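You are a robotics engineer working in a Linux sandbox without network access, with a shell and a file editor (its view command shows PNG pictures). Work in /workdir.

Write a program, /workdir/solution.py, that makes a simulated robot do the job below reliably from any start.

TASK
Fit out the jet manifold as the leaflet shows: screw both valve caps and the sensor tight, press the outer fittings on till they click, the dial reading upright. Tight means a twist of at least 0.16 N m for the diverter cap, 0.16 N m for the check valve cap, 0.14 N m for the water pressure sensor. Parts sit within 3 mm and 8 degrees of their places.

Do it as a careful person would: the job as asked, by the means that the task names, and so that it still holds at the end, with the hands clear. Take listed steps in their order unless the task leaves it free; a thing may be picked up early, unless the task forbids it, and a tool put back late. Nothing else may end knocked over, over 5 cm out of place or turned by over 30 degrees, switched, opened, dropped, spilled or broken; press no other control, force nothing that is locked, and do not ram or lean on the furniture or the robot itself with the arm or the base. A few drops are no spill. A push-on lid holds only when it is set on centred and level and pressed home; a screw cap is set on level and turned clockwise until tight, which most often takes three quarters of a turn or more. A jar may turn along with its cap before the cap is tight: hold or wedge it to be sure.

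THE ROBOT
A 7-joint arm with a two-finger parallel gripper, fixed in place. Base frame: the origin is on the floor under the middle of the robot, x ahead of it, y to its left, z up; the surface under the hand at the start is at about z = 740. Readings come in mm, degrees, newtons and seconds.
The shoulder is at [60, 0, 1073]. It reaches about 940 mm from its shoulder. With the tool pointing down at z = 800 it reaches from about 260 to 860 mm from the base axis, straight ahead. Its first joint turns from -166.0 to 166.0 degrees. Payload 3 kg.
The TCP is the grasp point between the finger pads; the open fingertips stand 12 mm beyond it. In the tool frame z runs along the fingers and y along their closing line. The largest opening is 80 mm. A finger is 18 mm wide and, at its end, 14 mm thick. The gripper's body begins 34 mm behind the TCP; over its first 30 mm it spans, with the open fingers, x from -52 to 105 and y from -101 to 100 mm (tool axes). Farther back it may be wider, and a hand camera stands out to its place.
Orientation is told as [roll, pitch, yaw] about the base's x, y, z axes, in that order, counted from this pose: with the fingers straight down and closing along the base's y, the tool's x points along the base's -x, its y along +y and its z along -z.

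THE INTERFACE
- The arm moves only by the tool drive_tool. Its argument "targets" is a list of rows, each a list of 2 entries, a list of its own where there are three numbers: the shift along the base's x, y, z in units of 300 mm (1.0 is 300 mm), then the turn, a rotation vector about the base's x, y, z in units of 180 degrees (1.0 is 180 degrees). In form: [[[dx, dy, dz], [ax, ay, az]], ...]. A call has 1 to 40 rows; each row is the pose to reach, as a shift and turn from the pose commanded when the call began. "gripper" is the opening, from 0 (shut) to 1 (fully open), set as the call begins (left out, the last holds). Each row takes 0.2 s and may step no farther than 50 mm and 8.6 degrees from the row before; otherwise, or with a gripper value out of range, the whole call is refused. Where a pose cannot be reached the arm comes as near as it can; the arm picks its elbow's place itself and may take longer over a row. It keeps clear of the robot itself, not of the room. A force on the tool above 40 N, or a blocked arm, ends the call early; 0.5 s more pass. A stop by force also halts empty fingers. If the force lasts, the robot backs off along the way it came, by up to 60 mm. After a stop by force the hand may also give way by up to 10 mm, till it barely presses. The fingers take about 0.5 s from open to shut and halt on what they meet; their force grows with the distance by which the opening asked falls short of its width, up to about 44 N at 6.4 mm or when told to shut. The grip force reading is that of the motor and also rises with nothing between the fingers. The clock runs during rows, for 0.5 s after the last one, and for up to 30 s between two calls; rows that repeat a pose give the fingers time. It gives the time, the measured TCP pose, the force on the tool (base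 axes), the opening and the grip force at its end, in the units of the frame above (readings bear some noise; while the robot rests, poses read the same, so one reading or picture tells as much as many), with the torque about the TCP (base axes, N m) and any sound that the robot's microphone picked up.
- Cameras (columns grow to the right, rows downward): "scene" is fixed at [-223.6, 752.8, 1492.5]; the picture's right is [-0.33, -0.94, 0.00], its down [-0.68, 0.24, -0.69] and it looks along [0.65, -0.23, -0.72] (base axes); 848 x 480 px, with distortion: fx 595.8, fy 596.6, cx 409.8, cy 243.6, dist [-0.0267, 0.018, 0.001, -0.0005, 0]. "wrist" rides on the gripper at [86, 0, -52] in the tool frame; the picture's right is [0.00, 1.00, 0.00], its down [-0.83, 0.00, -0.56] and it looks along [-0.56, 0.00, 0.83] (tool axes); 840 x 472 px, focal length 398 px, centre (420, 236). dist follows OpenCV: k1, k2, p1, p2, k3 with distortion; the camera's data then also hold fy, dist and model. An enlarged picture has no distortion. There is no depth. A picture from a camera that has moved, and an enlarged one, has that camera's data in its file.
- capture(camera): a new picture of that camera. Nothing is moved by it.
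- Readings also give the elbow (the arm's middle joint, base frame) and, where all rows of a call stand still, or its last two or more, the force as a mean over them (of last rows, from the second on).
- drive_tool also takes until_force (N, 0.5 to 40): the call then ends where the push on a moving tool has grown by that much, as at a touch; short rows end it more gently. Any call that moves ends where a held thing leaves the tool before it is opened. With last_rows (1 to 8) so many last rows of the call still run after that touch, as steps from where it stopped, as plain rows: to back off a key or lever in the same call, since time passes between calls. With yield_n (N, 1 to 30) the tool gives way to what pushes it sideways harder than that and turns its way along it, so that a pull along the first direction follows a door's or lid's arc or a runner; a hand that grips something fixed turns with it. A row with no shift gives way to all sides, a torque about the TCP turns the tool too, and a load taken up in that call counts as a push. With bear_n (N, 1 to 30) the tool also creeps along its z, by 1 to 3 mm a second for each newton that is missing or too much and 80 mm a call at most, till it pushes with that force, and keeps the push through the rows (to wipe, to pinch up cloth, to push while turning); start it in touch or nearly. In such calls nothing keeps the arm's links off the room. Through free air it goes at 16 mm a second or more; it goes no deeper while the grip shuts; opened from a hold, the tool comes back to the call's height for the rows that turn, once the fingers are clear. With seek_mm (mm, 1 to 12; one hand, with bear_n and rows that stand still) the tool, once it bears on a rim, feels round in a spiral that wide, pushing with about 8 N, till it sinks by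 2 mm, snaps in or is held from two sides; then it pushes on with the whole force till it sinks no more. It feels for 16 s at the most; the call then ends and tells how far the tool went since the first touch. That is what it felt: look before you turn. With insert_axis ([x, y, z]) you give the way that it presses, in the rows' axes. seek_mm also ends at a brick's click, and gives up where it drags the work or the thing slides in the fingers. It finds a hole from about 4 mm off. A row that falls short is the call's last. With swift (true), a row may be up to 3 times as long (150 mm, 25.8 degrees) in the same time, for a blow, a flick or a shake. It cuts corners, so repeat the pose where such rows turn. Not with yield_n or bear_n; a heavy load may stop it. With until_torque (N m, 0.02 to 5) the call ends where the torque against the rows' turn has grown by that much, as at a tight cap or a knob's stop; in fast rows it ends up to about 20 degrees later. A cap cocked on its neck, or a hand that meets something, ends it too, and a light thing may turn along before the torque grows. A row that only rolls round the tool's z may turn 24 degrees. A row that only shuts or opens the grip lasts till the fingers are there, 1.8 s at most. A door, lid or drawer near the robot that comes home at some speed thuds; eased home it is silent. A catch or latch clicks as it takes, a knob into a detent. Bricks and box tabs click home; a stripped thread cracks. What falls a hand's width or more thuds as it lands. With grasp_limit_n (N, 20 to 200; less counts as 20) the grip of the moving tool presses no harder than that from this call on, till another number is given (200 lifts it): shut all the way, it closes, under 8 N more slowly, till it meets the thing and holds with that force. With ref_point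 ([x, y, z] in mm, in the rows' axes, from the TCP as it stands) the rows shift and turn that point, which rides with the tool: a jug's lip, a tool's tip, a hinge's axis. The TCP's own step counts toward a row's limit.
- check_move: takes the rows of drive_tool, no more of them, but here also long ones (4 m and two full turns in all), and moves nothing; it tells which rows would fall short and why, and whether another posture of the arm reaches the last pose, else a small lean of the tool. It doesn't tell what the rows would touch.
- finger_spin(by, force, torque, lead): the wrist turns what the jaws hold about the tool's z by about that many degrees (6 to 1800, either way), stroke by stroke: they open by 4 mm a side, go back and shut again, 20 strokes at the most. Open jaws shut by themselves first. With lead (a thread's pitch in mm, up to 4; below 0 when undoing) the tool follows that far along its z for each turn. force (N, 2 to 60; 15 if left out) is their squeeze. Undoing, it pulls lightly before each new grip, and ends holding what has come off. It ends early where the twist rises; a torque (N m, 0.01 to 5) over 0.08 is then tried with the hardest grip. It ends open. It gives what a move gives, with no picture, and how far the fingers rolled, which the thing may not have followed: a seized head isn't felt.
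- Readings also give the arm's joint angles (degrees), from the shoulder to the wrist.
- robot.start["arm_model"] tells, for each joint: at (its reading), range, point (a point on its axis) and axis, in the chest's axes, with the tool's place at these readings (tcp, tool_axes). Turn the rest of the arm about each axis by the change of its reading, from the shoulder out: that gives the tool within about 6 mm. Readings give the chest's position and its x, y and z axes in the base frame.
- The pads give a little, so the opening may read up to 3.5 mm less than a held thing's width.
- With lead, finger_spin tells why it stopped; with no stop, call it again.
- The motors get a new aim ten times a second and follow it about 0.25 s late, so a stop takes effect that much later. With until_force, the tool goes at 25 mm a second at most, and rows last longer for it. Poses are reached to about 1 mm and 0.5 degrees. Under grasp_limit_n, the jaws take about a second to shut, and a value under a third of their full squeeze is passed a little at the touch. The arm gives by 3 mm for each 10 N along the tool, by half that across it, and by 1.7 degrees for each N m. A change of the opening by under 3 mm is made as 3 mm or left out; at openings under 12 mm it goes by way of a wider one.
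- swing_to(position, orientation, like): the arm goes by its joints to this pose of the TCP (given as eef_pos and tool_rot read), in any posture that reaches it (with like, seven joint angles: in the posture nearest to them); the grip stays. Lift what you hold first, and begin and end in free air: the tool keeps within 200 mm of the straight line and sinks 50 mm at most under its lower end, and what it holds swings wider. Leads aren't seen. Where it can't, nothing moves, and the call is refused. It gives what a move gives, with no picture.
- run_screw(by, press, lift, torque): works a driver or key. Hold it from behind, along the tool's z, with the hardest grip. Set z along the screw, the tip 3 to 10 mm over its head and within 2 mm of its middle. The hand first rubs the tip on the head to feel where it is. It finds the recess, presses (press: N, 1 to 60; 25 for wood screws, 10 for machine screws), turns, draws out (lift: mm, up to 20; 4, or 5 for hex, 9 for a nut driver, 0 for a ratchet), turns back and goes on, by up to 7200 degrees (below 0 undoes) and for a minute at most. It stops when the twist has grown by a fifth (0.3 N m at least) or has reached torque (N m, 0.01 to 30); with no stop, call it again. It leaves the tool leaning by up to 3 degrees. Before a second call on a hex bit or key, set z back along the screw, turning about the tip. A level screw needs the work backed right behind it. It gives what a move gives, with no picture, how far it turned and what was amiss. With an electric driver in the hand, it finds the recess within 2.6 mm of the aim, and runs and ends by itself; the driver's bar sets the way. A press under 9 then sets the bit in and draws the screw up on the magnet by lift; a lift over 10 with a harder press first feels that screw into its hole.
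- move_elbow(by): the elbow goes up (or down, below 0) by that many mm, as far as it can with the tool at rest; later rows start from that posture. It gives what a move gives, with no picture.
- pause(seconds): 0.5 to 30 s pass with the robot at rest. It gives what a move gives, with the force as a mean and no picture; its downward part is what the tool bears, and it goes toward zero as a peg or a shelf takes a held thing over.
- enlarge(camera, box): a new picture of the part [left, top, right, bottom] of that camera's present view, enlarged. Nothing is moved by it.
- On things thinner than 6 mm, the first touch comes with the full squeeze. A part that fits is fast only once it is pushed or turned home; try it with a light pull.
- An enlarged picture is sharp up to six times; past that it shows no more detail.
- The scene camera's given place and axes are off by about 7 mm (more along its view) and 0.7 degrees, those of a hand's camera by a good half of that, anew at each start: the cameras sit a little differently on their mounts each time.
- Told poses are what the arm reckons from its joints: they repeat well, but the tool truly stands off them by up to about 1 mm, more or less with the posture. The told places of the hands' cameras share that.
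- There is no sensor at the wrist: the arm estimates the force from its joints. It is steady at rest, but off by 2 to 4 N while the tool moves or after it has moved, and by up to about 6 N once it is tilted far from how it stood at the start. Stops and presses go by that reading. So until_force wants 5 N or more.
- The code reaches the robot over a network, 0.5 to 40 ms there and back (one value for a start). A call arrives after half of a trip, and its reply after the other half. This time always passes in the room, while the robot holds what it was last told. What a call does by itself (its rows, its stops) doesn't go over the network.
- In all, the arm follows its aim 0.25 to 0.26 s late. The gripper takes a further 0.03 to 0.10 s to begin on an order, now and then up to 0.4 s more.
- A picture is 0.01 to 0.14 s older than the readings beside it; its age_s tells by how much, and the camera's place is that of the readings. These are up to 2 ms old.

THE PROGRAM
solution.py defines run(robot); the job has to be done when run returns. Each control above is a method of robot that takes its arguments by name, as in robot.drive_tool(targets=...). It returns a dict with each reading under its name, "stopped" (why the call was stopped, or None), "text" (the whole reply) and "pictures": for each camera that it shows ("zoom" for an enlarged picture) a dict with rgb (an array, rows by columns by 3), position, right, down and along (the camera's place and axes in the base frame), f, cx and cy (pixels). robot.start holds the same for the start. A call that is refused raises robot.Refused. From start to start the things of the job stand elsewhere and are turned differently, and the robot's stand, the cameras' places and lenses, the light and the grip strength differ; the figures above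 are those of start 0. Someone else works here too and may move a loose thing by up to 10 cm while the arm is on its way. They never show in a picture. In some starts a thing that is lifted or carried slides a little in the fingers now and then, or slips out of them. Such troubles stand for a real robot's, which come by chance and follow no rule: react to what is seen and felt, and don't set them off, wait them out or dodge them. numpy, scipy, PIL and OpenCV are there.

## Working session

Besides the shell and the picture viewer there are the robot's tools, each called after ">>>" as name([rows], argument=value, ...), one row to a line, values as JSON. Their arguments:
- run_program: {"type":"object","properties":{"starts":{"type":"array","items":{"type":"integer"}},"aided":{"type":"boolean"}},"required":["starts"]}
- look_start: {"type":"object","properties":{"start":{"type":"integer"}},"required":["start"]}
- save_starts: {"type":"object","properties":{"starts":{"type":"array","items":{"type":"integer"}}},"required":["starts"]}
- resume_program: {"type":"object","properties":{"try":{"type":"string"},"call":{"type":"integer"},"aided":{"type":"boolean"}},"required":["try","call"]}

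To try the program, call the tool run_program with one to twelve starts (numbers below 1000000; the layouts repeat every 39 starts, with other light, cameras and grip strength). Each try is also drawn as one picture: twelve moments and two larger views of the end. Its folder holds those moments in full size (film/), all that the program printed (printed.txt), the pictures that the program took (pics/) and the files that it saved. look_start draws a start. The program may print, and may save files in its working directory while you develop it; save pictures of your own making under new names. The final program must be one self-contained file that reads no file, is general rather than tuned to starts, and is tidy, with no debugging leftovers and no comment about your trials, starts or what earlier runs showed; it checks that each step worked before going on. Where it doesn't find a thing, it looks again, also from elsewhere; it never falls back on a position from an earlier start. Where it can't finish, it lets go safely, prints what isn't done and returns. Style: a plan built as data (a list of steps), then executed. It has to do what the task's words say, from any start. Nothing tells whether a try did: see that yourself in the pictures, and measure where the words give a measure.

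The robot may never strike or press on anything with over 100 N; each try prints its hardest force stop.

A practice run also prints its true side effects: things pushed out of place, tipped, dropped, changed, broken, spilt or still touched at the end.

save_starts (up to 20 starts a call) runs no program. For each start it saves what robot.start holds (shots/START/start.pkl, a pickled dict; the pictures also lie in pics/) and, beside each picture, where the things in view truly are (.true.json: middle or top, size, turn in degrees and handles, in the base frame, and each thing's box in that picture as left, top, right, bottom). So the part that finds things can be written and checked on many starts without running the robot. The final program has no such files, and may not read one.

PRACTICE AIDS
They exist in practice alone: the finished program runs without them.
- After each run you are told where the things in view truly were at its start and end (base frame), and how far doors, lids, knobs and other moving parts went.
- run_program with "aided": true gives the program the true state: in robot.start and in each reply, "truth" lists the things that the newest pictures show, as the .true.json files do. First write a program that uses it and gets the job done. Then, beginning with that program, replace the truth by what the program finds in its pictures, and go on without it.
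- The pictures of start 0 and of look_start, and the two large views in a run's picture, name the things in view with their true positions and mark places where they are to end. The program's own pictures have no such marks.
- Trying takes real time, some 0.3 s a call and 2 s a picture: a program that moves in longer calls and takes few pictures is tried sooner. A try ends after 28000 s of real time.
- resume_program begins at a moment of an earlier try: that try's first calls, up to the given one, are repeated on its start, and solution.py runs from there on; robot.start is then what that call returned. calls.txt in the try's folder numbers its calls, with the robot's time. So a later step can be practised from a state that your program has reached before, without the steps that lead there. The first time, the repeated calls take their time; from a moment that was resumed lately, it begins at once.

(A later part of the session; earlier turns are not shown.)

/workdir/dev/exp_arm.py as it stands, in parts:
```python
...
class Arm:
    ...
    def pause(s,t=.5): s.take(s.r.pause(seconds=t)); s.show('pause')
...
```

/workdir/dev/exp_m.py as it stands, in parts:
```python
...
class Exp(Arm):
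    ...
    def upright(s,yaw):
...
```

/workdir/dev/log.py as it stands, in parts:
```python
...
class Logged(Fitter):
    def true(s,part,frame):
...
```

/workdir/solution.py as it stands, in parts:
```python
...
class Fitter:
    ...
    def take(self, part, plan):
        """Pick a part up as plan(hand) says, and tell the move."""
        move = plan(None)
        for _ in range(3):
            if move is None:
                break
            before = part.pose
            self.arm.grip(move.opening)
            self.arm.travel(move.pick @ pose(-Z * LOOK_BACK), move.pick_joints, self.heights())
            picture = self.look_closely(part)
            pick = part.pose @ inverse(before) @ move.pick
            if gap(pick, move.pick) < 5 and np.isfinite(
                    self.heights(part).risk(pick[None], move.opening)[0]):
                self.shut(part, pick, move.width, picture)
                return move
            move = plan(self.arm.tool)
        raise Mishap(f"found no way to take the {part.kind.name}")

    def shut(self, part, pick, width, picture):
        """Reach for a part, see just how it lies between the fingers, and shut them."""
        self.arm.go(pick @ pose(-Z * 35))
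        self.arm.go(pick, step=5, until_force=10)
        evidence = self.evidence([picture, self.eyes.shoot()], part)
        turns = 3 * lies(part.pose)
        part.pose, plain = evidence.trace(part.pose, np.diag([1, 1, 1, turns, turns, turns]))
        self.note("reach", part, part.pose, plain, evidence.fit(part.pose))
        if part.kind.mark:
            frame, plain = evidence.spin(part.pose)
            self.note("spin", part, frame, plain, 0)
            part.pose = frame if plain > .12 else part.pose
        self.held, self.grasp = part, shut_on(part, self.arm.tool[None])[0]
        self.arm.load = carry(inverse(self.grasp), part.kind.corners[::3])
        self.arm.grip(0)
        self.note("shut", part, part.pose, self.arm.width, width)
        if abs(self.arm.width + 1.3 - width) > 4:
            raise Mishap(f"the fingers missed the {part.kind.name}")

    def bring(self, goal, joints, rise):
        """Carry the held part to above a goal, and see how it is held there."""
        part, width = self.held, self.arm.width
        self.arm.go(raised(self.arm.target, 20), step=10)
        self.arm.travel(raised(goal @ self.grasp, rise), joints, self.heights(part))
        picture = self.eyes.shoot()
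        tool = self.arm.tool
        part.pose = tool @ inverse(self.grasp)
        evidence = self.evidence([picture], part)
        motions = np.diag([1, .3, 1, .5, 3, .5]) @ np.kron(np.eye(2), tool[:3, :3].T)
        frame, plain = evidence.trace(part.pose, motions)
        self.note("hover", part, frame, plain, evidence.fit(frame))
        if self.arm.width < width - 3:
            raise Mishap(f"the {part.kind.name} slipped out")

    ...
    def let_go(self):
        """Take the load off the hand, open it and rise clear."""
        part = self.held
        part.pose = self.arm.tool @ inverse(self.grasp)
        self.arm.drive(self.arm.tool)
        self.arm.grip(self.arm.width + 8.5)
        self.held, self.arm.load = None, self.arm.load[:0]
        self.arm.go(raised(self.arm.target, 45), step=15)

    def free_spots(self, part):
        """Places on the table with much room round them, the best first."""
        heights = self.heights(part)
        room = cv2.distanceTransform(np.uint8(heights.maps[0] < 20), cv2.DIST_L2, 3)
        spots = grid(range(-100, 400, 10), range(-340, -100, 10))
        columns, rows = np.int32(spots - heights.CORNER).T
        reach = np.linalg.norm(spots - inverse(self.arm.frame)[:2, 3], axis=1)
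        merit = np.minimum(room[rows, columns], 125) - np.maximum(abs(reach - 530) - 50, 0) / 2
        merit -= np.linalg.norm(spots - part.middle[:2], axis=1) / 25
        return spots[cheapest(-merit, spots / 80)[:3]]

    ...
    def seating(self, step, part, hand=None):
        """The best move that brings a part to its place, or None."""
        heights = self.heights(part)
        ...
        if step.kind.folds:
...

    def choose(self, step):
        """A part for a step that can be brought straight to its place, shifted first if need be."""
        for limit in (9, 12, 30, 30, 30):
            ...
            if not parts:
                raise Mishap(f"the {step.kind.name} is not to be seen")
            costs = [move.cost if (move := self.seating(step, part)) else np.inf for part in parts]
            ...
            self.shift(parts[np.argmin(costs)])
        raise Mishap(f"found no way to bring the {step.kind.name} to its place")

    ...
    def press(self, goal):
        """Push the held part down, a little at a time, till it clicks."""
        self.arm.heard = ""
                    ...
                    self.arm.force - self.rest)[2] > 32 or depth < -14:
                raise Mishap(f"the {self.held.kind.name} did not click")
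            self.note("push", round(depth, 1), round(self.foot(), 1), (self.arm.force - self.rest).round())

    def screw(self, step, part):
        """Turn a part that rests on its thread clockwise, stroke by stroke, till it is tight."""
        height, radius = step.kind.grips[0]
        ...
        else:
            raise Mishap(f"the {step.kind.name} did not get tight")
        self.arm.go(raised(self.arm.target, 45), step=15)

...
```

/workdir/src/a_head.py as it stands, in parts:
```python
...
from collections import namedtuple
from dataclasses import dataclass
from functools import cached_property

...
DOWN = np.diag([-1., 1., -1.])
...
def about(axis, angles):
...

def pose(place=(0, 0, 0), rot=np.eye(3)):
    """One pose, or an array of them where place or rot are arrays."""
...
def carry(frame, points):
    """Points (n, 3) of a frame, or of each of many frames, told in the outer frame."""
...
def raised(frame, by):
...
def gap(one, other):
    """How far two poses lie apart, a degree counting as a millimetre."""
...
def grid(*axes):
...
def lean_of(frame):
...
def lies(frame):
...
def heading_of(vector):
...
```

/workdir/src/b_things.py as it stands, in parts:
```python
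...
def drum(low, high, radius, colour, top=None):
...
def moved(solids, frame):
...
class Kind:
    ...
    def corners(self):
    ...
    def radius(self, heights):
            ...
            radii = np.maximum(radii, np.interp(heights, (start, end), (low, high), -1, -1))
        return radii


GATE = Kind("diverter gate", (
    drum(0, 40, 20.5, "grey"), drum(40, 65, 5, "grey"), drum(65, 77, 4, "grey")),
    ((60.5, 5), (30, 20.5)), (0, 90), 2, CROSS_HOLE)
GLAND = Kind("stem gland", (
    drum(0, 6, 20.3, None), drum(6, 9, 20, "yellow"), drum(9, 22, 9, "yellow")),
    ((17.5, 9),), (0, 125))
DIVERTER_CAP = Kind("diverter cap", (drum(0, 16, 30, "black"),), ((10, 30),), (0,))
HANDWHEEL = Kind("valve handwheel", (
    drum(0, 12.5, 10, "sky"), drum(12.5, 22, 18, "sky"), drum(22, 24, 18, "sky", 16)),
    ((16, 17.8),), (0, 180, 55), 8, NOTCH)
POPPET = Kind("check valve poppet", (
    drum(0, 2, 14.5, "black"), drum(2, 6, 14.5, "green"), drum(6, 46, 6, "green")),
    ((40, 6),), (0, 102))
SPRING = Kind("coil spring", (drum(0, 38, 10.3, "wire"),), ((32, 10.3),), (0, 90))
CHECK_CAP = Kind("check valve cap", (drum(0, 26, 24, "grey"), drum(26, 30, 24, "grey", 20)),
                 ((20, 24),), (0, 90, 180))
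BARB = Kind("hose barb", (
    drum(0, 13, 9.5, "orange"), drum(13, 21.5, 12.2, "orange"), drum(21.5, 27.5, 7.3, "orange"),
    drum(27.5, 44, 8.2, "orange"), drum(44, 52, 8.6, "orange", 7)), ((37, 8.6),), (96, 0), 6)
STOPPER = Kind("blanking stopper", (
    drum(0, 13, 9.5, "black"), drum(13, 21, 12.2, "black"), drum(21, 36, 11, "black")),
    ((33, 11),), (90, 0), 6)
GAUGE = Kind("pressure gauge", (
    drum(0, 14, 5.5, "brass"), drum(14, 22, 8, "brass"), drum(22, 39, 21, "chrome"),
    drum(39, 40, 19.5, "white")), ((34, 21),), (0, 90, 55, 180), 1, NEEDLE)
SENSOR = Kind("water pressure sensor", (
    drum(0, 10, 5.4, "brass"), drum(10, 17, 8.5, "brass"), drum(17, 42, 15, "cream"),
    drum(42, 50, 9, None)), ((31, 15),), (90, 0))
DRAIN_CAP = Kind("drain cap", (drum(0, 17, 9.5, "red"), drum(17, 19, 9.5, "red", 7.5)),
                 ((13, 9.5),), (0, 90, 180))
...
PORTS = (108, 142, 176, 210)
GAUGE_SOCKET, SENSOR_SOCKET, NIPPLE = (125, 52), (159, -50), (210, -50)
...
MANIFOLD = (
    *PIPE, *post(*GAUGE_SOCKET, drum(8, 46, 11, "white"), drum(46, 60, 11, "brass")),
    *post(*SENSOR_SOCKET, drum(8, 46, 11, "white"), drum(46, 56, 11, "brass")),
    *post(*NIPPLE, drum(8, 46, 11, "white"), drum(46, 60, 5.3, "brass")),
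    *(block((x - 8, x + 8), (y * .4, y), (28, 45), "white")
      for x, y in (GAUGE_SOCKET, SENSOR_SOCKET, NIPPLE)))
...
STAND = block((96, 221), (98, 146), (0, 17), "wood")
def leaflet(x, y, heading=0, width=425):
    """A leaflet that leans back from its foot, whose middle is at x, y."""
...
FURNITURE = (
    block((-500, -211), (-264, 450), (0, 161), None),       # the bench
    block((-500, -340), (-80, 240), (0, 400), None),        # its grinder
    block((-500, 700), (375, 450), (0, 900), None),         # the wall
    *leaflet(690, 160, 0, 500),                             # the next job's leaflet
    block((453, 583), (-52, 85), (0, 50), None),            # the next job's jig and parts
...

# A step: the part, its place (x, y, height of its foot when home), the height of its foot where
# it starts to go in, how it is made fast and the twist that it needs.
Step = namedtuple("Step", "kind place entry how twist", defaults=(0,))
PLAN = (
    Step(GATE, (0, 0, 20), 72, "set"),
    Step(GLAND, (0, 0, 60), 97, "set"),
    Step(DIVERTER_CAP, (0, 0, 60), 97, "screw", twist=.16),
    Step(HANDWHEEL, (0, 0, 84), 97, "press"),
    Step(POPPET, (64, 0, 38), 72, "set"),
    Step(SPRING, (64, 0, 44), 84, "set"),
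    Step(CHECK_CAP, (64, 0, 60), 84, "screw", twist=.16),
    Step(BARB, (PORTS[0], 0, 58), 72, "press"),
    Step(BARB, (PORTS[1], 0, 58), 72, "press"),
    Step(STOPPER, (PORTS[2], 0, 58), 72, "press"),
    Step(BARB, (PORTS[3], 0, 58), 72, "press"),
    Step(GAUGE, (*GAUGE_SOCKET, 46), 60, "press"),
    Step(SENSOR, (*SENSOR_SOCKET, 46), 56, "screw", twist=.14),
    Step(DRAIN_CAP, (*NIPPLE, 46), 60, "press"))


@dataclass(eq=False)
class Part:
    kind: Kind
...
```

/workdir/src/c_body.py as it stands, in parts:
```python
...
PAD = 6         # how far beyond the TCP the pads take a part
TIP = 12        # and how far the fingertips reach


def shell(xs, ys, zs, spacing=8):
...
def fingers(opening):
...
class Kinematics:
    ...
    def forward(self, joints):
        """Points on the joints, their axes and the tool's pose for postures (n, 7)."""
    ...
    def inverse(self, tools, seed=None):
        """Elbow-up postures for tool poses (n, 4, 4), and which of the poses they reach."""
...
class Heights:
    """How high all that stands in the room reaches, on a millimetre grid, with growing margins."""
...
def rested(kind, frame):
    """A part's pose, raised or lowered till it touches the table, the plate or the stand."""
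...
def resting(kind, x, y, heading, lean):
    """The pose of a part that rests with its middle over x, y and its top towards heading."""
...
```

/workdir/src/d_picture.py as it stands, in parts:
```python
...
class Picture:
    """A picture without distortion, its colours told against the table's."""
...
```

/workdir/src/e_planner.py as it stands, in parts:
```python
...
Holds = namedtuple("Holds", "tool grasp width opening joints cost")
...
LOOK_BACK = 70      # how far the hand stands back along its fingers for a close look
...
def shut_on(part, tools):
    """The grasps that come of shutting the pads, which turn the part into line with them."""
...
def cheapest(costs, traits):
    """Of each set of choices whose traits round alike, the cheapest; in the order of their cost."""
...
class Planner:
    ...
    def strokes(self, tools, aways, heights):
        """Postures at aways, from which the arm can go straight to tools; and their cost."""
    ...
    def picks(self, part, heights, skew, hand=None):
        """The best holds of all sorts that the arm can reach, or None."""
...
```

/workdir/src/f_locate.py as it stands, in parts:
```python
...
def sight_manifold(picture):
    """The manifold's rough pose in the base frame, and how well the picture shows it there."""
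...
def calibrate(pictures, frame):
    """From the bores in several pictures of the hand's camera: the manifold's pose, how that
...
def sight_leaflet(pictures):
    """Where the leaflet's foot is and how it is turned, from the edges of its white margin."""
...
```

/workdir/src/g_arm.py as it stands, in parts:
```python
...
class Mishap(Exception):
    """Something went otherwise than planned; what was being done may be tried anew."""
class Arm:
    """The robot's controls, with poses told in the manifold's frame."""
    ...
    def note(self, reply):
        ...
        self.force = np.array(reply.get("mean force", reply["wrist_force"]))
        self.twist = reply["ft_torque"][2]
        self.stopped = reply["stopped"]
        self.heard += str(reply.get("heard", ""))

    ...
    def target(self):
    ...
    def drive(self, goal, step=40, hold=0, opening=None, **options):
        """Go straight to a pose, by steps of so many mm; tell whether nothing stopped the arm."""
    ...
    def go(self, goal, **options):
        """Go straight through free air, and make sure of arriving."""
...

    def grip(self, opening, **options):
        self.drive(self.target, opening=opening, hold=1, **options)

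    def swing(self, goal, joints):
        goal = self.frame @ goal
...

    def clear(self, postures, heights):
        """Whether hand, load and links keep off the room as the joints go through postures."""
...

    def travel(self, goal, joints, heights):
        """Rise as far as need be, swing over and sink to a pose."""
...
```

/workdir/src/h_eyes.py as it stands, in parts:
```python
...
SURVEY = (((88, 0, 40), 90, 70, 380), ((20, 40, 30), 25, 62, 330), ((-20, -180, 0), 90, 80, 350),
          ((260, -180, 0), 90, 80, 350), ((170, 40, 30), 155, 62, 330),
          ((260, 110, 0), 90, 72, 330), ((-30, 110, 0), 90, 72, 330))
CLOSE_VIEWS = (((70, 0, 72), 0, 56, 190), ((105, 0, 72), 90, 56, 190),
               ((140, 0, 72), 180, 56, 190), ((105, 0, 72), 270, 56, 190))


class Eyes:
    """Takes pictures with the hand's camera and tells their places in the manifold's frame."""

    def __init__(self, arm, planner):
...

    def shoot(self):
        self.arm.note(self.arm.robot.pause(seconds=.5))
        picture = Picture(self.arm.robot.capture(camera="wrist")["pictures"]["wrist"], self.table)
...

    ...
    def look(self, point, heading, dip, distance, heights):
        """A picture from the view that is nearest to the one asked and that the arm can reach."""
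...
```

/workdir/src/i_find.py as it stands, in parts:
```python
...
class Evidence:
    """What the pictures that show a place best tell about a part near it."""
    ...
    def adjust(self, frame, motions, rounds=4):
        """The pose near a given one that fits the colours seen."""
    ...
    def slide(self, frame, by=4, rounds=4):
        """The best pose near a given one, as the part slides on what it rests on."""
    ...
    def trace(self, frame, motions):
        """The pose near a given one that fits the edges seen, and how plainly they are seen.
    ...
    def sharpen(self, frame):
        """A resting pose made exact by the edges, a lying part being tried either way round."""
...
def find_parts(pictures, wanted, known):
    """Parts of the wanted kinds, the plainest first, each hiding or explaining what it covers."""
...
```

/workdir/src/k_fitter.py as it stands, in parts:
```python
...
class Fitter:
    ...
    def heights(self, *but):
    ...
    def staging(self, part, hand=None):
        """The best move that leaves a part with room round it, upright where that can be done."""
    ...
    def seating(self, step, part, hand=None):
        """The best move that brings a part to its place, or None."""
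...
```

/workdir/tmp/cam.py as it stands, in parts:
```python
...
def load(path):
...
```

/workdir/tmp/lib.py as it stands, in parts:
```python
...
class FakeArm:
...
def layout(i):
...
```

```bash
cd /workdir; sed -n '/choose hose barb \[7.9/,/MISHAP/p' runs/020_start8/log.txt | cut -c1-170; cat > tmp/t1.py <<'E'
exec(open('/workdir/tmp/lib.py').read())
arm=FakeArm(14); P=Planner(arm)
parts,room=layout(14)
class F(Fitter):
    def __init__(s): s.arm=arm; s.planner=P; s.leaflet=room[1:]; s.parts=[]
f=F()
f.parts=[Part(s.kind,pose(s.place),True) for s in PLAN[:8]]
print(inverse(arm.frame)[:3,3])
for spot in ((-70,-200),(100,-200),(250,-200)):
  for h in range(0,360,45):
    p=Part(BARB,resting(BARB,*spot,h,96)); f.parts.append(p)
    t=time.time(); H=f.heights(p); t1=time.time(); holds=P.picks(p,H,False); t2=time.time(); m=f.seating(PLAN[8],p); t3=time.time()
    s=f.staging(p); t4=time.time()
    top=holds.grasp[:,2,2]
    print(spot,h,'seat',m and round(m.cost,1),'stage',s and (round(s.cost,1),round(lean_of(s.goal))),'steepest',np.degrees(np.arccos(-top.min())).round(), np.round([t1-t,t2-t1,t3-t2,t4-t3],2))
    f.parts.pop()
E
python3 tmp/t1.py
```

```text
282 533s p43 choose hose barb [7.9 9.1]
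286 541s p44 look ose barb at(229.2 -219.0 11.9) hand 31 moved(-0.6 0.7 0.3)(0.2 0.4 0.3) err(0.2 -0.8 0.5) tilt 96/96 0.66 0.18
290 545s p45 reach ose barb at(229.5 -218.9 11.8) hand 31 moved(0.0 0.0 0.0)(0.0 0.0 0.0) err(-81.0 -28.3 52.2) tilt 96/96 0.51 -0.00
291 546s p45 shut ose barb at(229.5 -218.9 11.8) hand 31 moved(0.0 0.0 0.0)(0.0 0.0 0.0) err(-81.0 -28.3 52.2) tilt 96/96 0.00 16.00
291 546s p45 MISHAP the fingers missed the hose barb
[ 136.6 -715.  -740. ]
(-70, -200) 0 seat 5.0 stage (np.float64(6.2), 96) steepest 45.0 [0.03 0.12 0.2  0.4 ]
(-70, -200) 45 seat 5.3 stage (np.float64(6.2), 96) steepest 45.0 [0.03 0.12 0.19 0.43]
(-70, -200) 90 seat 6.3 stage (np.float64(6.2), 96) steepest 48.0 [0.03 0.12 0.19 0.43]
(-70, -200) 135 seat None stage (np.float64(6.2), 96) steepest 69.0 [0.03 0.11 0.13 0.38]
(-70, -200) 180 seat None stage (np.float64(6.2), 96) steepest 72.0 [0.03 0.1  0.14 0.41]
(-70, -200) 225 seat None stage (np.float64(6.2), 96) steepest 69.0 [0.03 0.11 0.14 0.42]
(-70, -200) 270 seat 13.7 stage (np.float64(6.2), 96) steepest 63.0 [0.03 0.12 0.18 0.45]
(-70, -200) 315 seat 10.0 stage (np.float64(6.2), 96) steepest 66.0 [0.03 0.11 0.18 0.44]
(100, -200) 0 seat 5.0 stage (np.float64(6.2), 96) steepest 45.0 [0.03 0.11 0.19 0.42]
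(100, -200) 45 seat 5.2 stage (np.float64(6.2), 96) steepest 45.0 [0.03 0.13 0.2  0.43]
(100, -200) 90 seat 8.5 stage (np.float64(6.2), 96) steepest 54.0 [0.03 0.11 0.18 0.43]
(100, -200) 135 seat 7.2 stage (np.float64(6.2), 96) steepest 48.0 [0.03 0.12 0.19 0.4 ]
(100, -200) 180 seat 5.0 stage (np.float64(6.2), 96) steepest 45.0 [0.03 0.12 0.19 0.43]
(100, -200) 225 seat 6.1 stage (np.float64(6.2), 96) steepest 45.0 [0.03 0.12 0.2  0.45]
(100, -200) 270 seat None stage (np.float64(6.2), 96) steepest 75.0 [0.03 0.12 0.15 0.42]
(100, -200) 315 seat 9.1 stage (np.float64(6.2), 96) steepest 66.0 [0.03 0.12 0.17 0.4 ]
(250, -200) 0 seat 5.0 stage (np.float64(6.2), 96) steepest 45.0 [0.03 0.12 0.2  0.5 ]
(250, -200) 45 seat 5.0 stage (np.float64(6.2), 96) steepest 45.0 [0.03 0.13 0.22 0.5 ]
(250, -200) 90 seat 5.7 stage (np.float64(6.2), 96) steepest 45.0 [0.03 0.13 0.21 0.49]
(250, -200) 135 seat 7.5 stage (np.float64(6.2), 96) steepest 45.0 [0.03 0.13 0.19 0.37]
(250, -200) 180 seat 5.0 stage (np.float64(6.2), 96) steepest 45.0 [0.02 0.1  0.16 0.41]
(250, -200) 225 seat 13.5 stage (np.float64(6.2), 96) steepest 60.0 [0.03 0.12 0.17 0.41]
(250, -200) 270 seat None stage (np.float64(6.2), 96) steepest 72.0 [0.03 0.11 0.14 0.36]
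(250, -200) 315 seat 5.4 stage (np.float64(6.2), 96) steepest 45.0 [0.02 0.1  0.17 0.36]
```

```bash
cd /workdir
python3 - <<'E'
import re
p='/workdir/src/b_things.py'; s=open(p).read()
s=s.replace('''        return radii


GATE''','''        return radii

    def above(self, height):
        """The same without what is lower than height."""
        ends = [(*s.corners[[0, -24]], s.colour) for s in self.solids]
        return replace(self, solids=[drum(max(start, height), end, low, colour, high)
                                     for (low, _, start), (high, _, end), colour in ends
                                     if end > height + 1])


GATE''')
a=s.index('# A step: the part'); b=s.index('@dataclass(eq=False)\nclass Part')
s=s[:a]+'''# A step: the part, its place (x, y, height of its foot when home), the height of its foot where
# it starts to go in, how much of it is sunk out of sight, how it is made fast, the twist it needs.
Step = namedtuple("Step", "kind place entry sunk how twist", defaults=(0,))
PLAN = (
    Step(GATE, (0, 0, 20), 72, 50, "set"),
    Step(GLAND, (0, 0, 60), 97, 8, "set"),
    Step(DIVERTER_CAP, (0, 0, 60), 97, 0, "screw", twist=.16),
    Step(HANDWHEEL, (0, 0, 84), 97, 0, "press"),
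    Step(POPPET, (64, 0, 38), 72, 30, "set"),
    Step(SPRING, (64, 0, 44), 84, 24, "set"),
    Step(CHECK_CAP, (64, 0, 60), 84, 0, "screw", twist=.16),
    Step(BARB, (PORTS[0], 0, 58), 72, 13, "press"),
    Step(BARB, (PORTS[1], 0, 58), 72, 13, "press"),
    Step(STOPPER, (PORTS[2], 0, 58), 72, 13, "press"),
    Step(BARB, (PORTS[3], 0, 58), 72, 13, "press"),
    Step(GAUGE, (*GAUGE_SOCKET, 46), 60, 14, "press"),
    Step(SENSOR, (*SENSOR_SOCKET, 46), 56, 10, "screw", twist=.14),
    Step(DRAIN_CAP, (*NIPPLE, 46), 60, 0, "press"))


'''+s[b:]
s=s.rstrip()+'''

    def is_at(self, step):
        """Whether it stands over a step's place, home or not."""
        return self.kind is step.kind and math.dist(self.pose[:2, 3], step.place[:2]) < 6 and (
            self.pose[2, 3] > step.place[2] - 6)
'''
open(p,'w').write(s)
p='/workdir/src/a_head.py'; s=open(p).read()
s=s.replace('import dataclass\n','import dataclass, replace\n'); open(p,'w').write(s)
p='/workdir/src/g_arm.py'; s=open(p).read()
a=s.index('    def swing('); b=s.index('    def clear(')
s=s[:a]+'''    def swing(self, goal, joints, halvings=2):
        """Go by the joints to a pose; in stages where the robot finds no way by itself."""
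        aim = self.frame @ goal
        angles = Rotation.from_matrix(aim[:3, :3] @ DOWN).as_euler("xyz", degrees=True)
        try:
            self.note(self.robot.swing_to(position=aim[:3, 3].tolist(), like=joints.tolist(),
                                          orientation=angles.tolist()))
        except self.robot.Refused:
            if not halvings:
                return self.go(goal)
            half = (self.joints + joints) / 2
            stage = inverse(self.frame) @ self.kinematics.forward(half[None])[2][0]
            self.swing(stage, half, halvings - 1)
            return self.swing(goal, joints, halvings - 1)
        arrived = not self.stopped and gap(self.measured, aim) < 4
        self.aim = aim if arrived else self.measured
        if not arrived:
            raise Mishap(self.stopped or "the arm fell short")

'''+s[b:]
s=s.replace('''    def grip(self, opening, **options):
        self.drive(self.target, opening=opening, hold=1, **options)
''','''    def grip(self, opening):
        self.drive(self.target, opening=opening, hold=1)

    def rest(self):
        self.note(self.robot.pause(seconds=.5))

    def feel_in(self):
        """Feel round for the hole under the held part, and sink into it."""
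        self.drive(self.tool, hold=2, bear_n=8, seek_mm=4, insert_axis=[0, 0, -1])
        self.aim = self.measured

    def spin(self, by, torque):
        """One clockwise stroke of the fingers; tell how far they rolled and if the twist rose."""
        reply = self.robot.finger_spin(by=int(by), force=15, torque=torque, lead=3)
        self.note(reply)
        self.aim = self.measured
        return reply["fingers rolled"], "rose to the torque" in str(self.stopped)
''')
s=s.replace('''        self.twist = reply["ft_torque"][2]
''','')
open(p,'w').write(s)
p='/workdir/src/h_eyes.py'; s=open(p).read()
s=s.replace("self.arm.note(self.arm.robot.pause(seconds=.5))","self.arm.rest()")
s=s.replace('''               ((140, 0, 72), 180, 56, 190), ((105, 0, 72), 270, 56, 190))
''','''               ((140, 0, 72), 180, 56, 190), ((105, 0, 72), 270, 56, 190))
WIDER_VIEWS = (((120, -280, 0), 90, 85, 380), ((-90, -250, 0), 130, 75, 330),
               ((380, -250, 0), 50, 75, 330), ((370, 40, 0), 60, 75, 330),
               ((-110, 0, 0), 120, 80, 300), ((30, 60, 0), 270, 80, 280),
               ((190, 60, 0), 270, 80, 280), ((90, -60, 10), 90, 60, 250))
''')
open(p,'w').write(s)
E
cat > src/j_scene.py <<'E'
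# ---------------------------------------------------------------- knowing where things are

class Scene:
    """What is known of the things on the table, and the looking that keeps it true."""

    def __init__(self, arm, eyes):
        self.arm, self.eyes = arm, eyes
        self.leaflet = leaflet(85, 150, width=560)      # wherever it may be, till it is seen
        self.parts = []

    def others(self, *but):
        return [*self.leaflet, *(s for part in self.parts if part not in but for s in part.solids)]

    def heights(self, *but):
        return Heights([STAND, *self.others(*but)])

    def loose(self):
        return [part for part in self.parts if not part.fitted]

    def evidence(self, pictures, part, **options):
        """What pictures tell about a part, or about as much of it as stands out of its place."""
        sunk = [step.sunk + step.place[2] - part.pose[2, 3] for step in PLAN if part.is_at(step)]
        seen = Part(part.kind.above(min(sunk[0], part.kind.length - 8)) if sunk else part.kind,
                    part.pose)
        return Evidence(pictures, seen.kind, seen.middle,
                        [*MANIFOLD, *FURNITURE, *self.others(part)], **options)

    def survey(self, views):
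        heights = self.heights()
        return [self.eyes.look(*view, heights) for view in views]

    def spot_manifold(self):
        """Find the manifold roughly, turning the arm aside to look again if need be."""
        frame, score = sight_manifold(self.eyes.scene)
        for aside in (-35, 70, -105, 140):
            note("spot", score)
            if score > .03:
                return frame
            self.arm.swing(pose(rot=about(Z, aside)) @ self.arm.target,
                           self.arm.joints + aside * np.eye(7)[0])
            frame, score = max(map(sight_manifold, (self.eyes.shoot(), self.eyes.overview())),
                               key=lambda found: found[1])
        raise Mishap("the manifold is not to be seen")

    def find_all(self):
        """Find the manifold, the leaflet and the parts."""
        self.arm.frame = self.spot_manifold()
        for _ in range(3):
            pictures = self.survey(SURVEY[:1])
            frame, score = sight_manifold(pictures[0])
            self.arm.frame = frame if score > .03 else self.arm.frame
            pictures += self.survey(SURVEY[1:] + CLOSE_VIEWS)
            frame, mount, misfit = calibrate(pictures, self.arm.frame)
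            note("calibrate", score, misfit)
            if misfit < 1:
                break
        else:
            raise Mishap("the manifold's bores are not to be seen")
        self.arm.frame, self.eyes.mount = frame, mount
        pictures = [self.eyes.place(picture) for picture in pictures]
        place, score = sight_leaflet([pictures[k] for k in (0, 1, 4, 5, 6)])
        note("leaflet", place.round(), score)
        if score > .05:
            self.leaflet = leaflet(*place)
        self.take_stock(pictures)

    def take_stock(self, pictures):
        """Find anew all the parts that are not at their places; look wider if some are missed."""
        placed = [part for part in self.parts if any(map(part.is_at, PLAN))]
        wanted = [step.kind for step in PLAN if not any(part.is_at(step) for part in placed)]
        known = [*MANIFOLD, *FURNITURE, *self.leaflet, *(s for part in placed for s in part.solids)]
        self.parts = placed + find_parts(pictures, wanted, known)
        if len(self.parts) < len(PLAN):
            note("missing", len(PLAN) - len(self.parts))
            self.parts = placed + find_parts(pictures + self.survey(WIDER_VIEWS), wanted, known)
        note("stock", self.parts)

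    def look_closely(self, part):
        """Make a loose part's pose exact by a picture from where the hand is."""
        picture = self.eyes.shoot()
        evidence = self.evidence([picture], part)
        frame, plain = evidence.sharpen(evidence.slide(part.pose, 2, 2))
        note("look", part, frame, plain, evidence.fit(frame))
        if plain < .25 or evidence.fit(frame) < .1:
            raise Mishap(f"the {part.kind.name} is not where it was")
        part.pose = frame
        return picture

    def look_between_fingers(self, part, earlier):
        """See that a part is still there, and just how it lies between the open fingers."""
        picture = self.eyes.shoot()
        evidence = self.evidence([earlier, picture], part)
        turns = 3 * lies(part.pose)
        part.pose, _ = evidence.trace(part.pose, np.diag([1, 1, 1, turns, turns, turns]))
        last = self.evidence([picture], part)
        note("reach", part, part.pose, last.trace(part.pose, np.eye(6) / 9)[1], last.fit(part.pose))
        if last.fit(part.pose) < -.05:
            raise Mishap(f"the {part.kind.name} is not where it was")
        if part.kind.mark:
            frame, plain = evidence.spin(part.pose)
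            note("spin", part, frame, plain)
            part.pose = frame if plain > .12 else part.pose

    def look_in_hand(self, part, grasp):
        """The grasp that a picture shows: a part may slide, or swing between the pads."""
        picture, tool = self.eyes.shoot(), self.arm.tool
        part.pose = tool @ inverse(grasp)
        evidence = self.evidence([picture], part, slack=25)
        axes = np.kron(np.eye(2), tool[:3, :3].T)
        slid = evidence.adjust(part.pose, (np.diag([3, 0, 3, 0, 6, 0]) @ axes)[::2], 3)
        found = [evidence.trace(guess, np.diag([1, .3, 1, .5, 3, .5]) @ axes)
                 for guess in (part.pose, slid)]
        merits = [plain + evidence.fit(frame) / 2 for frame, plain in found]
        frame, plain = found[int(merits[1] > merits[0] + .03)]
        note("hover", part, frame, plain, evidence.fit(frame), merits[1] - merits[0])
        part.pose = frame
        return inverse(frame) @ tool

    def inspect(self, step, part, aside=0):
        """Look at a step's place, and tell whether a part stands there; if so, how high."""
        middle = carry(pose(step.place), [step.kind.above(step.sunk).heart])[0]
        picture = self.eyes.look(middle, (90 if middle[1] < 1 else 180) + aside, 50, 170, self.heights())
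        found = []
        for height in range(0, step.entry - step.place[2] + 1, 3):
            part.pose = raised(pose(step.place), height)
            evidence = self.evidence([picture], part)
            frame, plain = evidence.trace(part.pose, np.diag([.5, .5, 2, 1, 1, 0]))
            found.append((plain + evidence.fit(frame) / 2, plain, evidence.fit(frame), frame, evidence))
        _, plain, fit, part.pose, evidence = max(found, key=lambda one: one[0])
        if part.kind is GAUGE:
            part.pose, _ = evidence.spin(part.pose)
        note("inspect", part, part.pose, part.pose[2, 3] - step.place[2], plain, fit)
        return plain > .3 and fit > 0
E
cat > src/k_fitter.py <<'E'
# ---------------------------------------------------------------- doing the job

HOVER = 12          # how far above its entry a part is checked before it goes in
THREAD = 6          # how far above its home a screwed part rests before it is turned
HOME = 2.5          # how far above its place a part may be seen, and count as home
UPRIGHT = 6         # and by how many degrees the dial may be seen turned


class Fitter:
    """Carries out the steps."""

    def __init__(self, robot):
        self.arm = Arm(robot)
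        self.planner = Planner(self.arm)
        self.scene = Scene(self.arm, Eyes(self.arm, self.planner))
        self.held = self.grasp = self.width = None

    # planning

    def holds(self, part, heights, skew=False):
        """The ways to hold a part; those like the hand's pose first, once the hand is near."""
        tool = self.arm.tool
        if part is self.held:
            return Holds(*(np.array([value]) for value in (
                tool, self.grasp, self.width, self.width, self.arm.joints, 0.)))
        near = math.dist(tool[:3, 3], part.middle) < LOOK_BACK + 40
        return self.planner.picks(part, heights, skew, tool if near else None)

    def seating(self, step, part, heights=None):
        """The best move that brings a part to its place, or None."""
        heights = heights or self.scene.heights(part)
        drops = {"set": (0, 2.5, 5, 8), "screw": (THREAD,), "press": (0,)}[step.how]
        spins, drops = grid(range(0, 360, 15), drops).T
        askew = spins * step.kind.folds % 360 > 0
        prices = (drops - drops.min()) / 2.5 + np.where(askew, np.inf if step.kind is GAUGE else 4, 0)
        holds = self.holds(part, heights)
        return holds and self.planner.move(holds, raised(pose(step.place, about(Z, spins)), drops),
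                                           prices, step.entry - step.place[2] + HOVER, heights)

    def outlook(self, part, heights):
        """About what it would cost to get a part to its place from where it lies."""
        step = next(step for step in PLAN if step.kind is part.kind and not any(
            other.fitted and other.is_at(step) for other in self.scene.parts))
        if move := self.seating(step, part, heights):
            return min(move.cost, 15)
        holds = self.holds(part, heights)
        return 15 + np.degrees(np.arccos(-holds.grasp[:, 2, 2].min().clip(-1))) / 5 if holds else np.inf

    def free_spots(self, part, heights):
        """Places on the table with much room round them, the best first."""
        room = cv2.distanceTransform(np.uint8(heights.maps[0] < 20), cv2.DIST_L2, 3)
        spots = grid(range(-60, 360, 10), range(-320, -100, 10))
        columns, rows = np.int32(spots - heights.CORNER).T
        reach = np.linalg.norm(spots - inverse(self.arm.frame)[:2, 3], axis=1)
        merit = np.minimum(room[rows, columns], 125) - np.maximum(abs(reach - 530) - 50, 0) / 2
        merit -= np.linalg.norm(spots - part.middle[:2], axis=1) / 25
        return spots[cheapest(-merit, spots / 80)[:3]]

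    def staging(self, part):
        """The best move that leaves a part at a free spot, handy for its step; or None."""
        kind, heights = part.kind, self.scene.heights(part)
        holds = self.holds(part, heights)
        if holds is None or holds.cost.min() > 6:
            holds = self.holds(part, heights, skew=True)
        spins = pose(rot=about(Z, range(0, 360, 30)))
        for spot in self.free_spots(part, heights) if holds else ():
            rests = [resting(kind, *spot, heading, lean)
                     for lean in kind.rests if lean < lean_of(part.pose) + 20
                     for heading in range(0, 360, 45 if lean % 180 else 360)]
            prices = np.repeat([self.outlook(Part(kind, rest), heights) for rest in rests], len(spins))
            goals = np.concatenate([rest @ spins for rest in rests])
            if move := self.planner.move(holds, goals, prices, 30, heights):
                return move
        return None

    def in_the_way(self, part):
        """The neighbour that had best be shifted so that a part can be taken."""
        near = [other for other in self.scene.loose()
                if other is not part and math.dist(other.middle, part.middle) < 160]
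        near.sort(key=lambda other: math.dist(other.middle, part.middle) + 200 * (
            self.holds(part, self.scene.heights(part, other), skew=True) is None))
        for other in near:
            if self.staging(other):
                return other
        raise Mishap(f"found no way to take the {part.kind.name}")

    def choose(self, step):
        """A part for a step that can be brought straight to its place, shifted first if need be."""
        for shifts in range(7):
            parts = [part for part in self.scene.loose() if part.kind is step.kind]
            if not parts:
                raise Mishap(f"the {step.kind.name} is not to be seen")
            costs = [move.cost if (move := self.seating(step, part)) else np.inf for part in parts]
            note("choose", step.kind.name, np.round(costs, 1))
            if min(costs) < 9 + 3 * shifts:
                return parts[np.argmin(costs)]
            detours = [move.cost + 2 if (move := self.staging(part)) else np.inf for part in parts]
            note("detours", np.round(detours, 1))
            if min(costs) < min(detours):
                return parts[np.argmin(costs)]
            part = parts[np.argmin(detours)]
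            self.shift(part if min(detours) < np.inf else self.in_the_way(part))
        raise Mishap(f"found no way to bring the {step.kind.name} to its place")

    # taking and putting down

    def take(self, part, plan):
        """Pick a part up for the move that plan(part) gives, and tell that move."""
        for _ in range(3):
            move, before = plan(part), part.pose
            if move is None:
                break
            self.arm.grip(move.opening)
            self.arm.travel(move.pick @ pose(-Z * LOOK_BACK), move.pick_joints, self.scene.heights())
            picture = self.scene.look_closely(part)
            pick = part.pose @ inverse(before) @ move.pick
            risk = self.scene.heights(part).risk(pick[None], move.opening)[0]
            if gap(pick, move.pick) < 5 and risk < np.inf:
                self.arm.go(pick @ pose(-Z * 35))
                self.arm.go(pick, step=5, until_force=10)
                self.scene.look_between_fingers(part, picture)
                self.shut(part, move.width)
                return move
        raise Mishap(f"found no way to take the {part.kind.name}")

    def shut(self, part, width):
        grasp = shut_on(part, self.arm.tool[None])[0]
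        self.arm.grip(0)
        note("shut", part, part.pose, self.arm.width + GIVE, width)
        if abs(self.arm.width + GIVE - width) > 4:
            raise Mishap(f"the fingers missed the {part.kind.name}")
        self.held, self.grasp, self.width = part, grasp, self.arm.width + GIVE
        self.arm.load = carry(inverse(grasp), part.kind.corners[::3])
        self.arm.go(raised(self.arm.target, 20), step=10)

    def holding(self):
        return self.held is not None and self.arm.width + GIVE > self.width - 4

    def foot(self):
        return (self.arm.tool @ inverse(self.grasp))[2, 3]

    def bring(self, move, plan, rise):
        """Carry the held part to above its goal, allowing for how it may slide; tell the goal."""
        part = self.held
        heights = self.scene.heights(part)
        for _ in range(4):
            self.arm.travel(raised(move.goal @ self.grasp, rise), move.place_joints, heights)
            before, self.grasp = self.grasp, self.scene.look_in_hand(part, self.grasp)
            if not self.holding():
                raise Mishap(f"the {part.kind.name} slipped out")
            self.arm.load = carry(inverse(self.grasp), part.kind.corners[::3])
            if gap(before, self.grasp) < 2.5:
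                return move.goal
            if heights.risk((move.goal @ self.grasp)[None], self.width + 7)[0] == np.inf:
                move = plan(part)
            if move is None:
                break
        raise Mishap(f"the {part.kind.name} sits badly in the fingers")

    def let_go(self):
        """Take the load off the hand, open it and rise clear."""
        self.held.pose = self.arm.tool @ inverse(self.grasp)
        self.arm.drive(self.arm.tool)
        self.arm.grip(self.width + 7)
        self.held, self.arm.load = None, self.arm.load[:0]
        self.arm.go(raised(self.arm.target, 45), step=15)

    def set_down(self, move):
        part = self.held
        tool = self.bring(move, self.staging, 30) @ self.grasp
        self.arm.go(raised(tool, 8))
        self.arm.drive(raised(tool, -3), step=1.5, until_force=5)
        note("down", part, self.arm.tool @ inverse(self.grasp), (self.arm.tool - tool)[2, 3])
        self.let_go()
        part.pose = rested(part.kind, part.pose)

    def shift(self, part):
        self.set_down(self.take(part, self.staging))

    # fitting

    def put_in(self, step, part):
        """Take a part, lower it into its place, press it home if that is asked, and let go."""
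        plan = partial(self.seating, step)
        goal = self.bring(self.take(part, plan), plan, step.entry - step.place[2] + HOVER)
        self.arm.heard = ""
        self.arm.go(raised(goal @ self.grasp, step.entry + 4 - goal[2, 3]))
        lag = (self.arm.tool - self.arm.target)[:3, 3] * (1, 1, 0)
        tool, unloaded = pose(-lag) @ goal @ self.grasp, self.arm.force
        note("entry", part, self.arm.tool @ inverse(self.grasp))
        for _ in range(3):
            self.arm.drive(raised(tool, -1.5), step=2.5, until_force=7)
            note("touch", part, self.arm.tool @ inverse(self.grasp), self.foot(), goal[2, 3], (self.arm.force - unloaded)[2])
            if self.foot() < goal[2, 3] + 4 or not self.holding():
                break
            self.arm.feel_in()
            note("felt", part, self.arm.tool @ inverse(self.grasp), self.foot(), (self.arm.force - unloaded)[2])
            tool = raised(self.arm.tool, goal[2, 3] - self.foot())
        if self.foot() > max(goal[2, 3] + 4, min(goal[2, 3] + 12, step.entry - 6)):
            raise Mishap(f"the {part.kind.name} did not go in")
        if step.how == "press":
            self.press(tool, unloaded)
        self.let_go()

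    def clicked(self):
        return self.arm.heard.rfind("snap") > self.arm.heard.rfind("pop")

    def press(self, tool, unloaded):
        """Push the held part down, a little at a time, till it clicks."""
        depth = (self.arm.target - tool)[2, 3]
        while not self.clicked():
            depth -= 2.5
            if self.arm.stopped and depth < -8 or (self.arm.force - unloaded)[2] > 33 or depth < -24:
                raise Mishap(f"the {self.held.kind.name} did not click")
            self.arm.drive(raised(tool, depth), step=1.3)
        note("pressed", round(depth, 1), round(self.foot(), 1), (self.arm.force - unloaded).round())

    def screw(self, step, part):
        """Turn a part that rests on its thread clockwise, stroke by stroke, till it is tight."""
        height, radius = step.kind.grips[0]
        heights, opening = self.scene.heights(part), 2 * radius + 12
        tools = pose(np.add(step.place, Z * (height + PAD)), about(Z, range(0, 360, 10)) @ DOWN)
        joints, cost = self.planner.strokes(tools, raised(tools, 45), heights)
        cost += heights.risk(tools, opening + 3)
        arcs = [(first - np.arange(count + 1)) % 36 for first in range(36) for count in range(3, 10)]
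        price, first, stroke = min((cost[arc].max() + 20 / len(arc), arc[0], 10 * len(arc) - 10)
                                   for arc in arcs if np.ptp(joints[arc, 6]) < 120)
        note("stroke", first * 10, stroke, round(price, 1))
        if price == np.inf:
            raise Mishap(f"there is no room to turn the {step.kind.name}")
        self.arm.grip(opening)
        self.arm.travel(raised(tools[first], 45), joints[first], self.scene.heights())
        above = np.clip(part.pose[2, 3] - step.place[2], 0, THREAD)
        self.arm.go(raised(tools[first], above), step=5, until_force=10)
        for turned in range(stroke, 1500, stroke):
            rolled, tight = self.arm.spin(stroke, 1.7 * step.twist)
            note("spun", part, part.pose, rolled, tight)
            if tight and rolled < 15:
                self.arm.go(raised(self.arm.target, 45), step=15)
                return
            self.arm.go(raised(tools[first], max(above - turned / 120, 0)))
        raise Mishap(f"the {step.kind.name} did not get tight")

    def is_home(self, step, part, slack=0):
        """Whether a part stands as low as its place, give or take, and the dial upright."""
        return part.pose[2, 3] < step.place[2] + slack + HOME and (
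            part.kind is not GAUGE or abs(heading_of(part.pose[:3, 0])) < UPRIGHT)

    def fit(self, step):
        """Carry out a step, or what is left of it, and see that it has worked."""
        part = next((part for part in self.scene.loose() if part.is_at(step)), None)
        if part is None:
            part = self.choose(step)
            self.put_in(step, part)
        elif not self.is_home(step, part, THREAD * (step.how == "screw")) or (
                step.how == "press" and not self.clicked()):
            self.put_in(step, part)
        if step.how == "screw":
            self.screw(step, part)
        if not (self.scene.inspect(step, part) and self.is_home(step, part)):
            raise Mishap(f"the {step.kind.name} is not seen to be home")
        part.pose, part.fitted = pose(step.place), True
        self.arm.heard = ""

    def free_hand(self):
        """Put down what is held, at a free spot or else right below, and rise clear."""
        self.arm.rest()
        self.arm.drive(self.arm.tool)
        if self.holding():
            with suppress(Mishap):
                self.arm.go(raised(self.arm.target, 15), step=5, until_force=25)
                self.grasp = self.scene.look_in_hand(self.held, self.grasp)
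                if move := self.staging(self.held):
                    self.set_down(move)
        if self.holding():
            self.arm.drive(raised(self.arm.target, -self.foot() - 5), step=4, until_force=6)
            self.let_go()
        self.held, self.arm.load = None, self.arm.load[:0]
        self.arm.grip(self.arm.width + 8)
        self.arm.drive(raised(self.arm.target, max(150 - self.arm.target[2, 3], 0)), step=15)

    def recover(self, step):
        """Free the hand and see anew where everything is, beginning at the step's place."""
        self.free_hand()
        self.arm.grip(80)
        part = next((part for part in self.scene.loose() if part.is_at(step)), None)
        if part is None:
            part = Part(step.kind, pose(step.place))
            self.scene.parts.append(part)
        if not self.scene.inspect(step, part, aside=-45):
            self.scene.parts.remove(part)
        self.scene.take_stock(self.scene.survey(SURVEY))

    def clear_ahead(self, step):
        """Shift the parts that the one of this step would hem in, once it is fitted."""
        for part in self.scene.loose():
            if part.kind is not step.kind and math.dist(part.middle[:2], step.place[:2]) < 170:
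                fitted = [s for other in self.scene.parts if other.fitted for s in other.solids]
                fitted += moved(step.kind.solids, pose(step.place))
                holds = self.planner.picks(part, Heights([STAND, *self.scene.leaflet, *fitted]), False)
                if (holds is None or holds.cost.min() > 6) and self.staging(part):
                    note("ahead", part.kind.name)
                    self.shift(part)

    def carry_out(self, step):
        """Try a step till it is done; a few mishaps are borne."""
        for attempt in range(5):
            try:
                if attempt:
                    self.recover(step)
                return self.fit(step)
            except (Mishap, self.arm.robot.Refused) as mishap:
                print(f"{step.kind.name}: {mishap}")
                note("MISHAP", mishap)
        raise Mishap(f"gave up on the {step.kind.name}")


def run(robot):
    fitter, to_do = Fitter(robot), list(PLAN)
    try:
        fitter.scene.find_all()
        while to_do:
            fitter.carry_out(to_do[0])
            to_do.pop(0)
    except (Mishap, robot.Refused) as mishap:
        print(f"{mishap}; not done:", ", ".join(step.kind.name for step in to_do))
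    with suppress(Mishap, robot.Refused):
        fitter.free_hand()
E
python3 - <<'E'
p='/workdir/src/a_head.py'; s=open(p).read()
s=s.replace('from dataclasses','from contextlib import suppress\nfrom dataclasses').replace('import cached_property','import cached_property, partial'); open(p,'w').write(s)
p='/workdir/src/c_body.py'; s=open(p).read()
s=s.replace('''TIP = 12        # and how far the fingertips reach
''','''TIP = 12        # and how far the fingertips reach
GIVE = 1.3      # how much less than a held part's width the opening reads
'''); open(p,'w').write(s)
p='/workdir/src/h_eyes.py'; s=open(p).read()
s=s.replace('''    def shoot(self):''','''    def overview(self):
        return Picture(self.arm.robot.capture(camera="scene")["pictures"]["scene"], self.scene.table)

    def shoot(self):'''); open(p,'w').write(s)
E
grep -rn "fingers rolled" runs/01[345]*/*.txt | head -3 | cut -c1-300; cat tmp/p2.py | head -40
```

```text
exec(open('tmp/lib.py').read())
done=[s for st in PLAN for s in Part(st.kind,pose(st.place)).solids]
for i in map(int,sys.argv[1:]):
    t0=time.time(); pl=Planner(FakeArm(i)); parts,fixed=layout(i); out=[]
    H0=Heights(fixed)
    for p in parts:
        def c(H):
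            h,_=pl.picks(p,H,False)
            if not len(h.cost) or h.cost.min()>6: h,_=pl.picks(p,H,True)
            return h.cost.min() if len(h.cost) else np.inf
        a=c(Heights(fixed+[s for o in parts if o is not p for s in o.solids]))
        if a>8:
            b=c(H0); out.append(f"{p.kind.name[-6:]}({p.middle[0]:.0f},{p.middle[1]:.0f},{heading_of(p.pose[:3,2])*lies(p.pose):.0f}):{a:.0f}/{b:.0f}")
    print(i,round(time.time()-t0),*out,flush=True)
```

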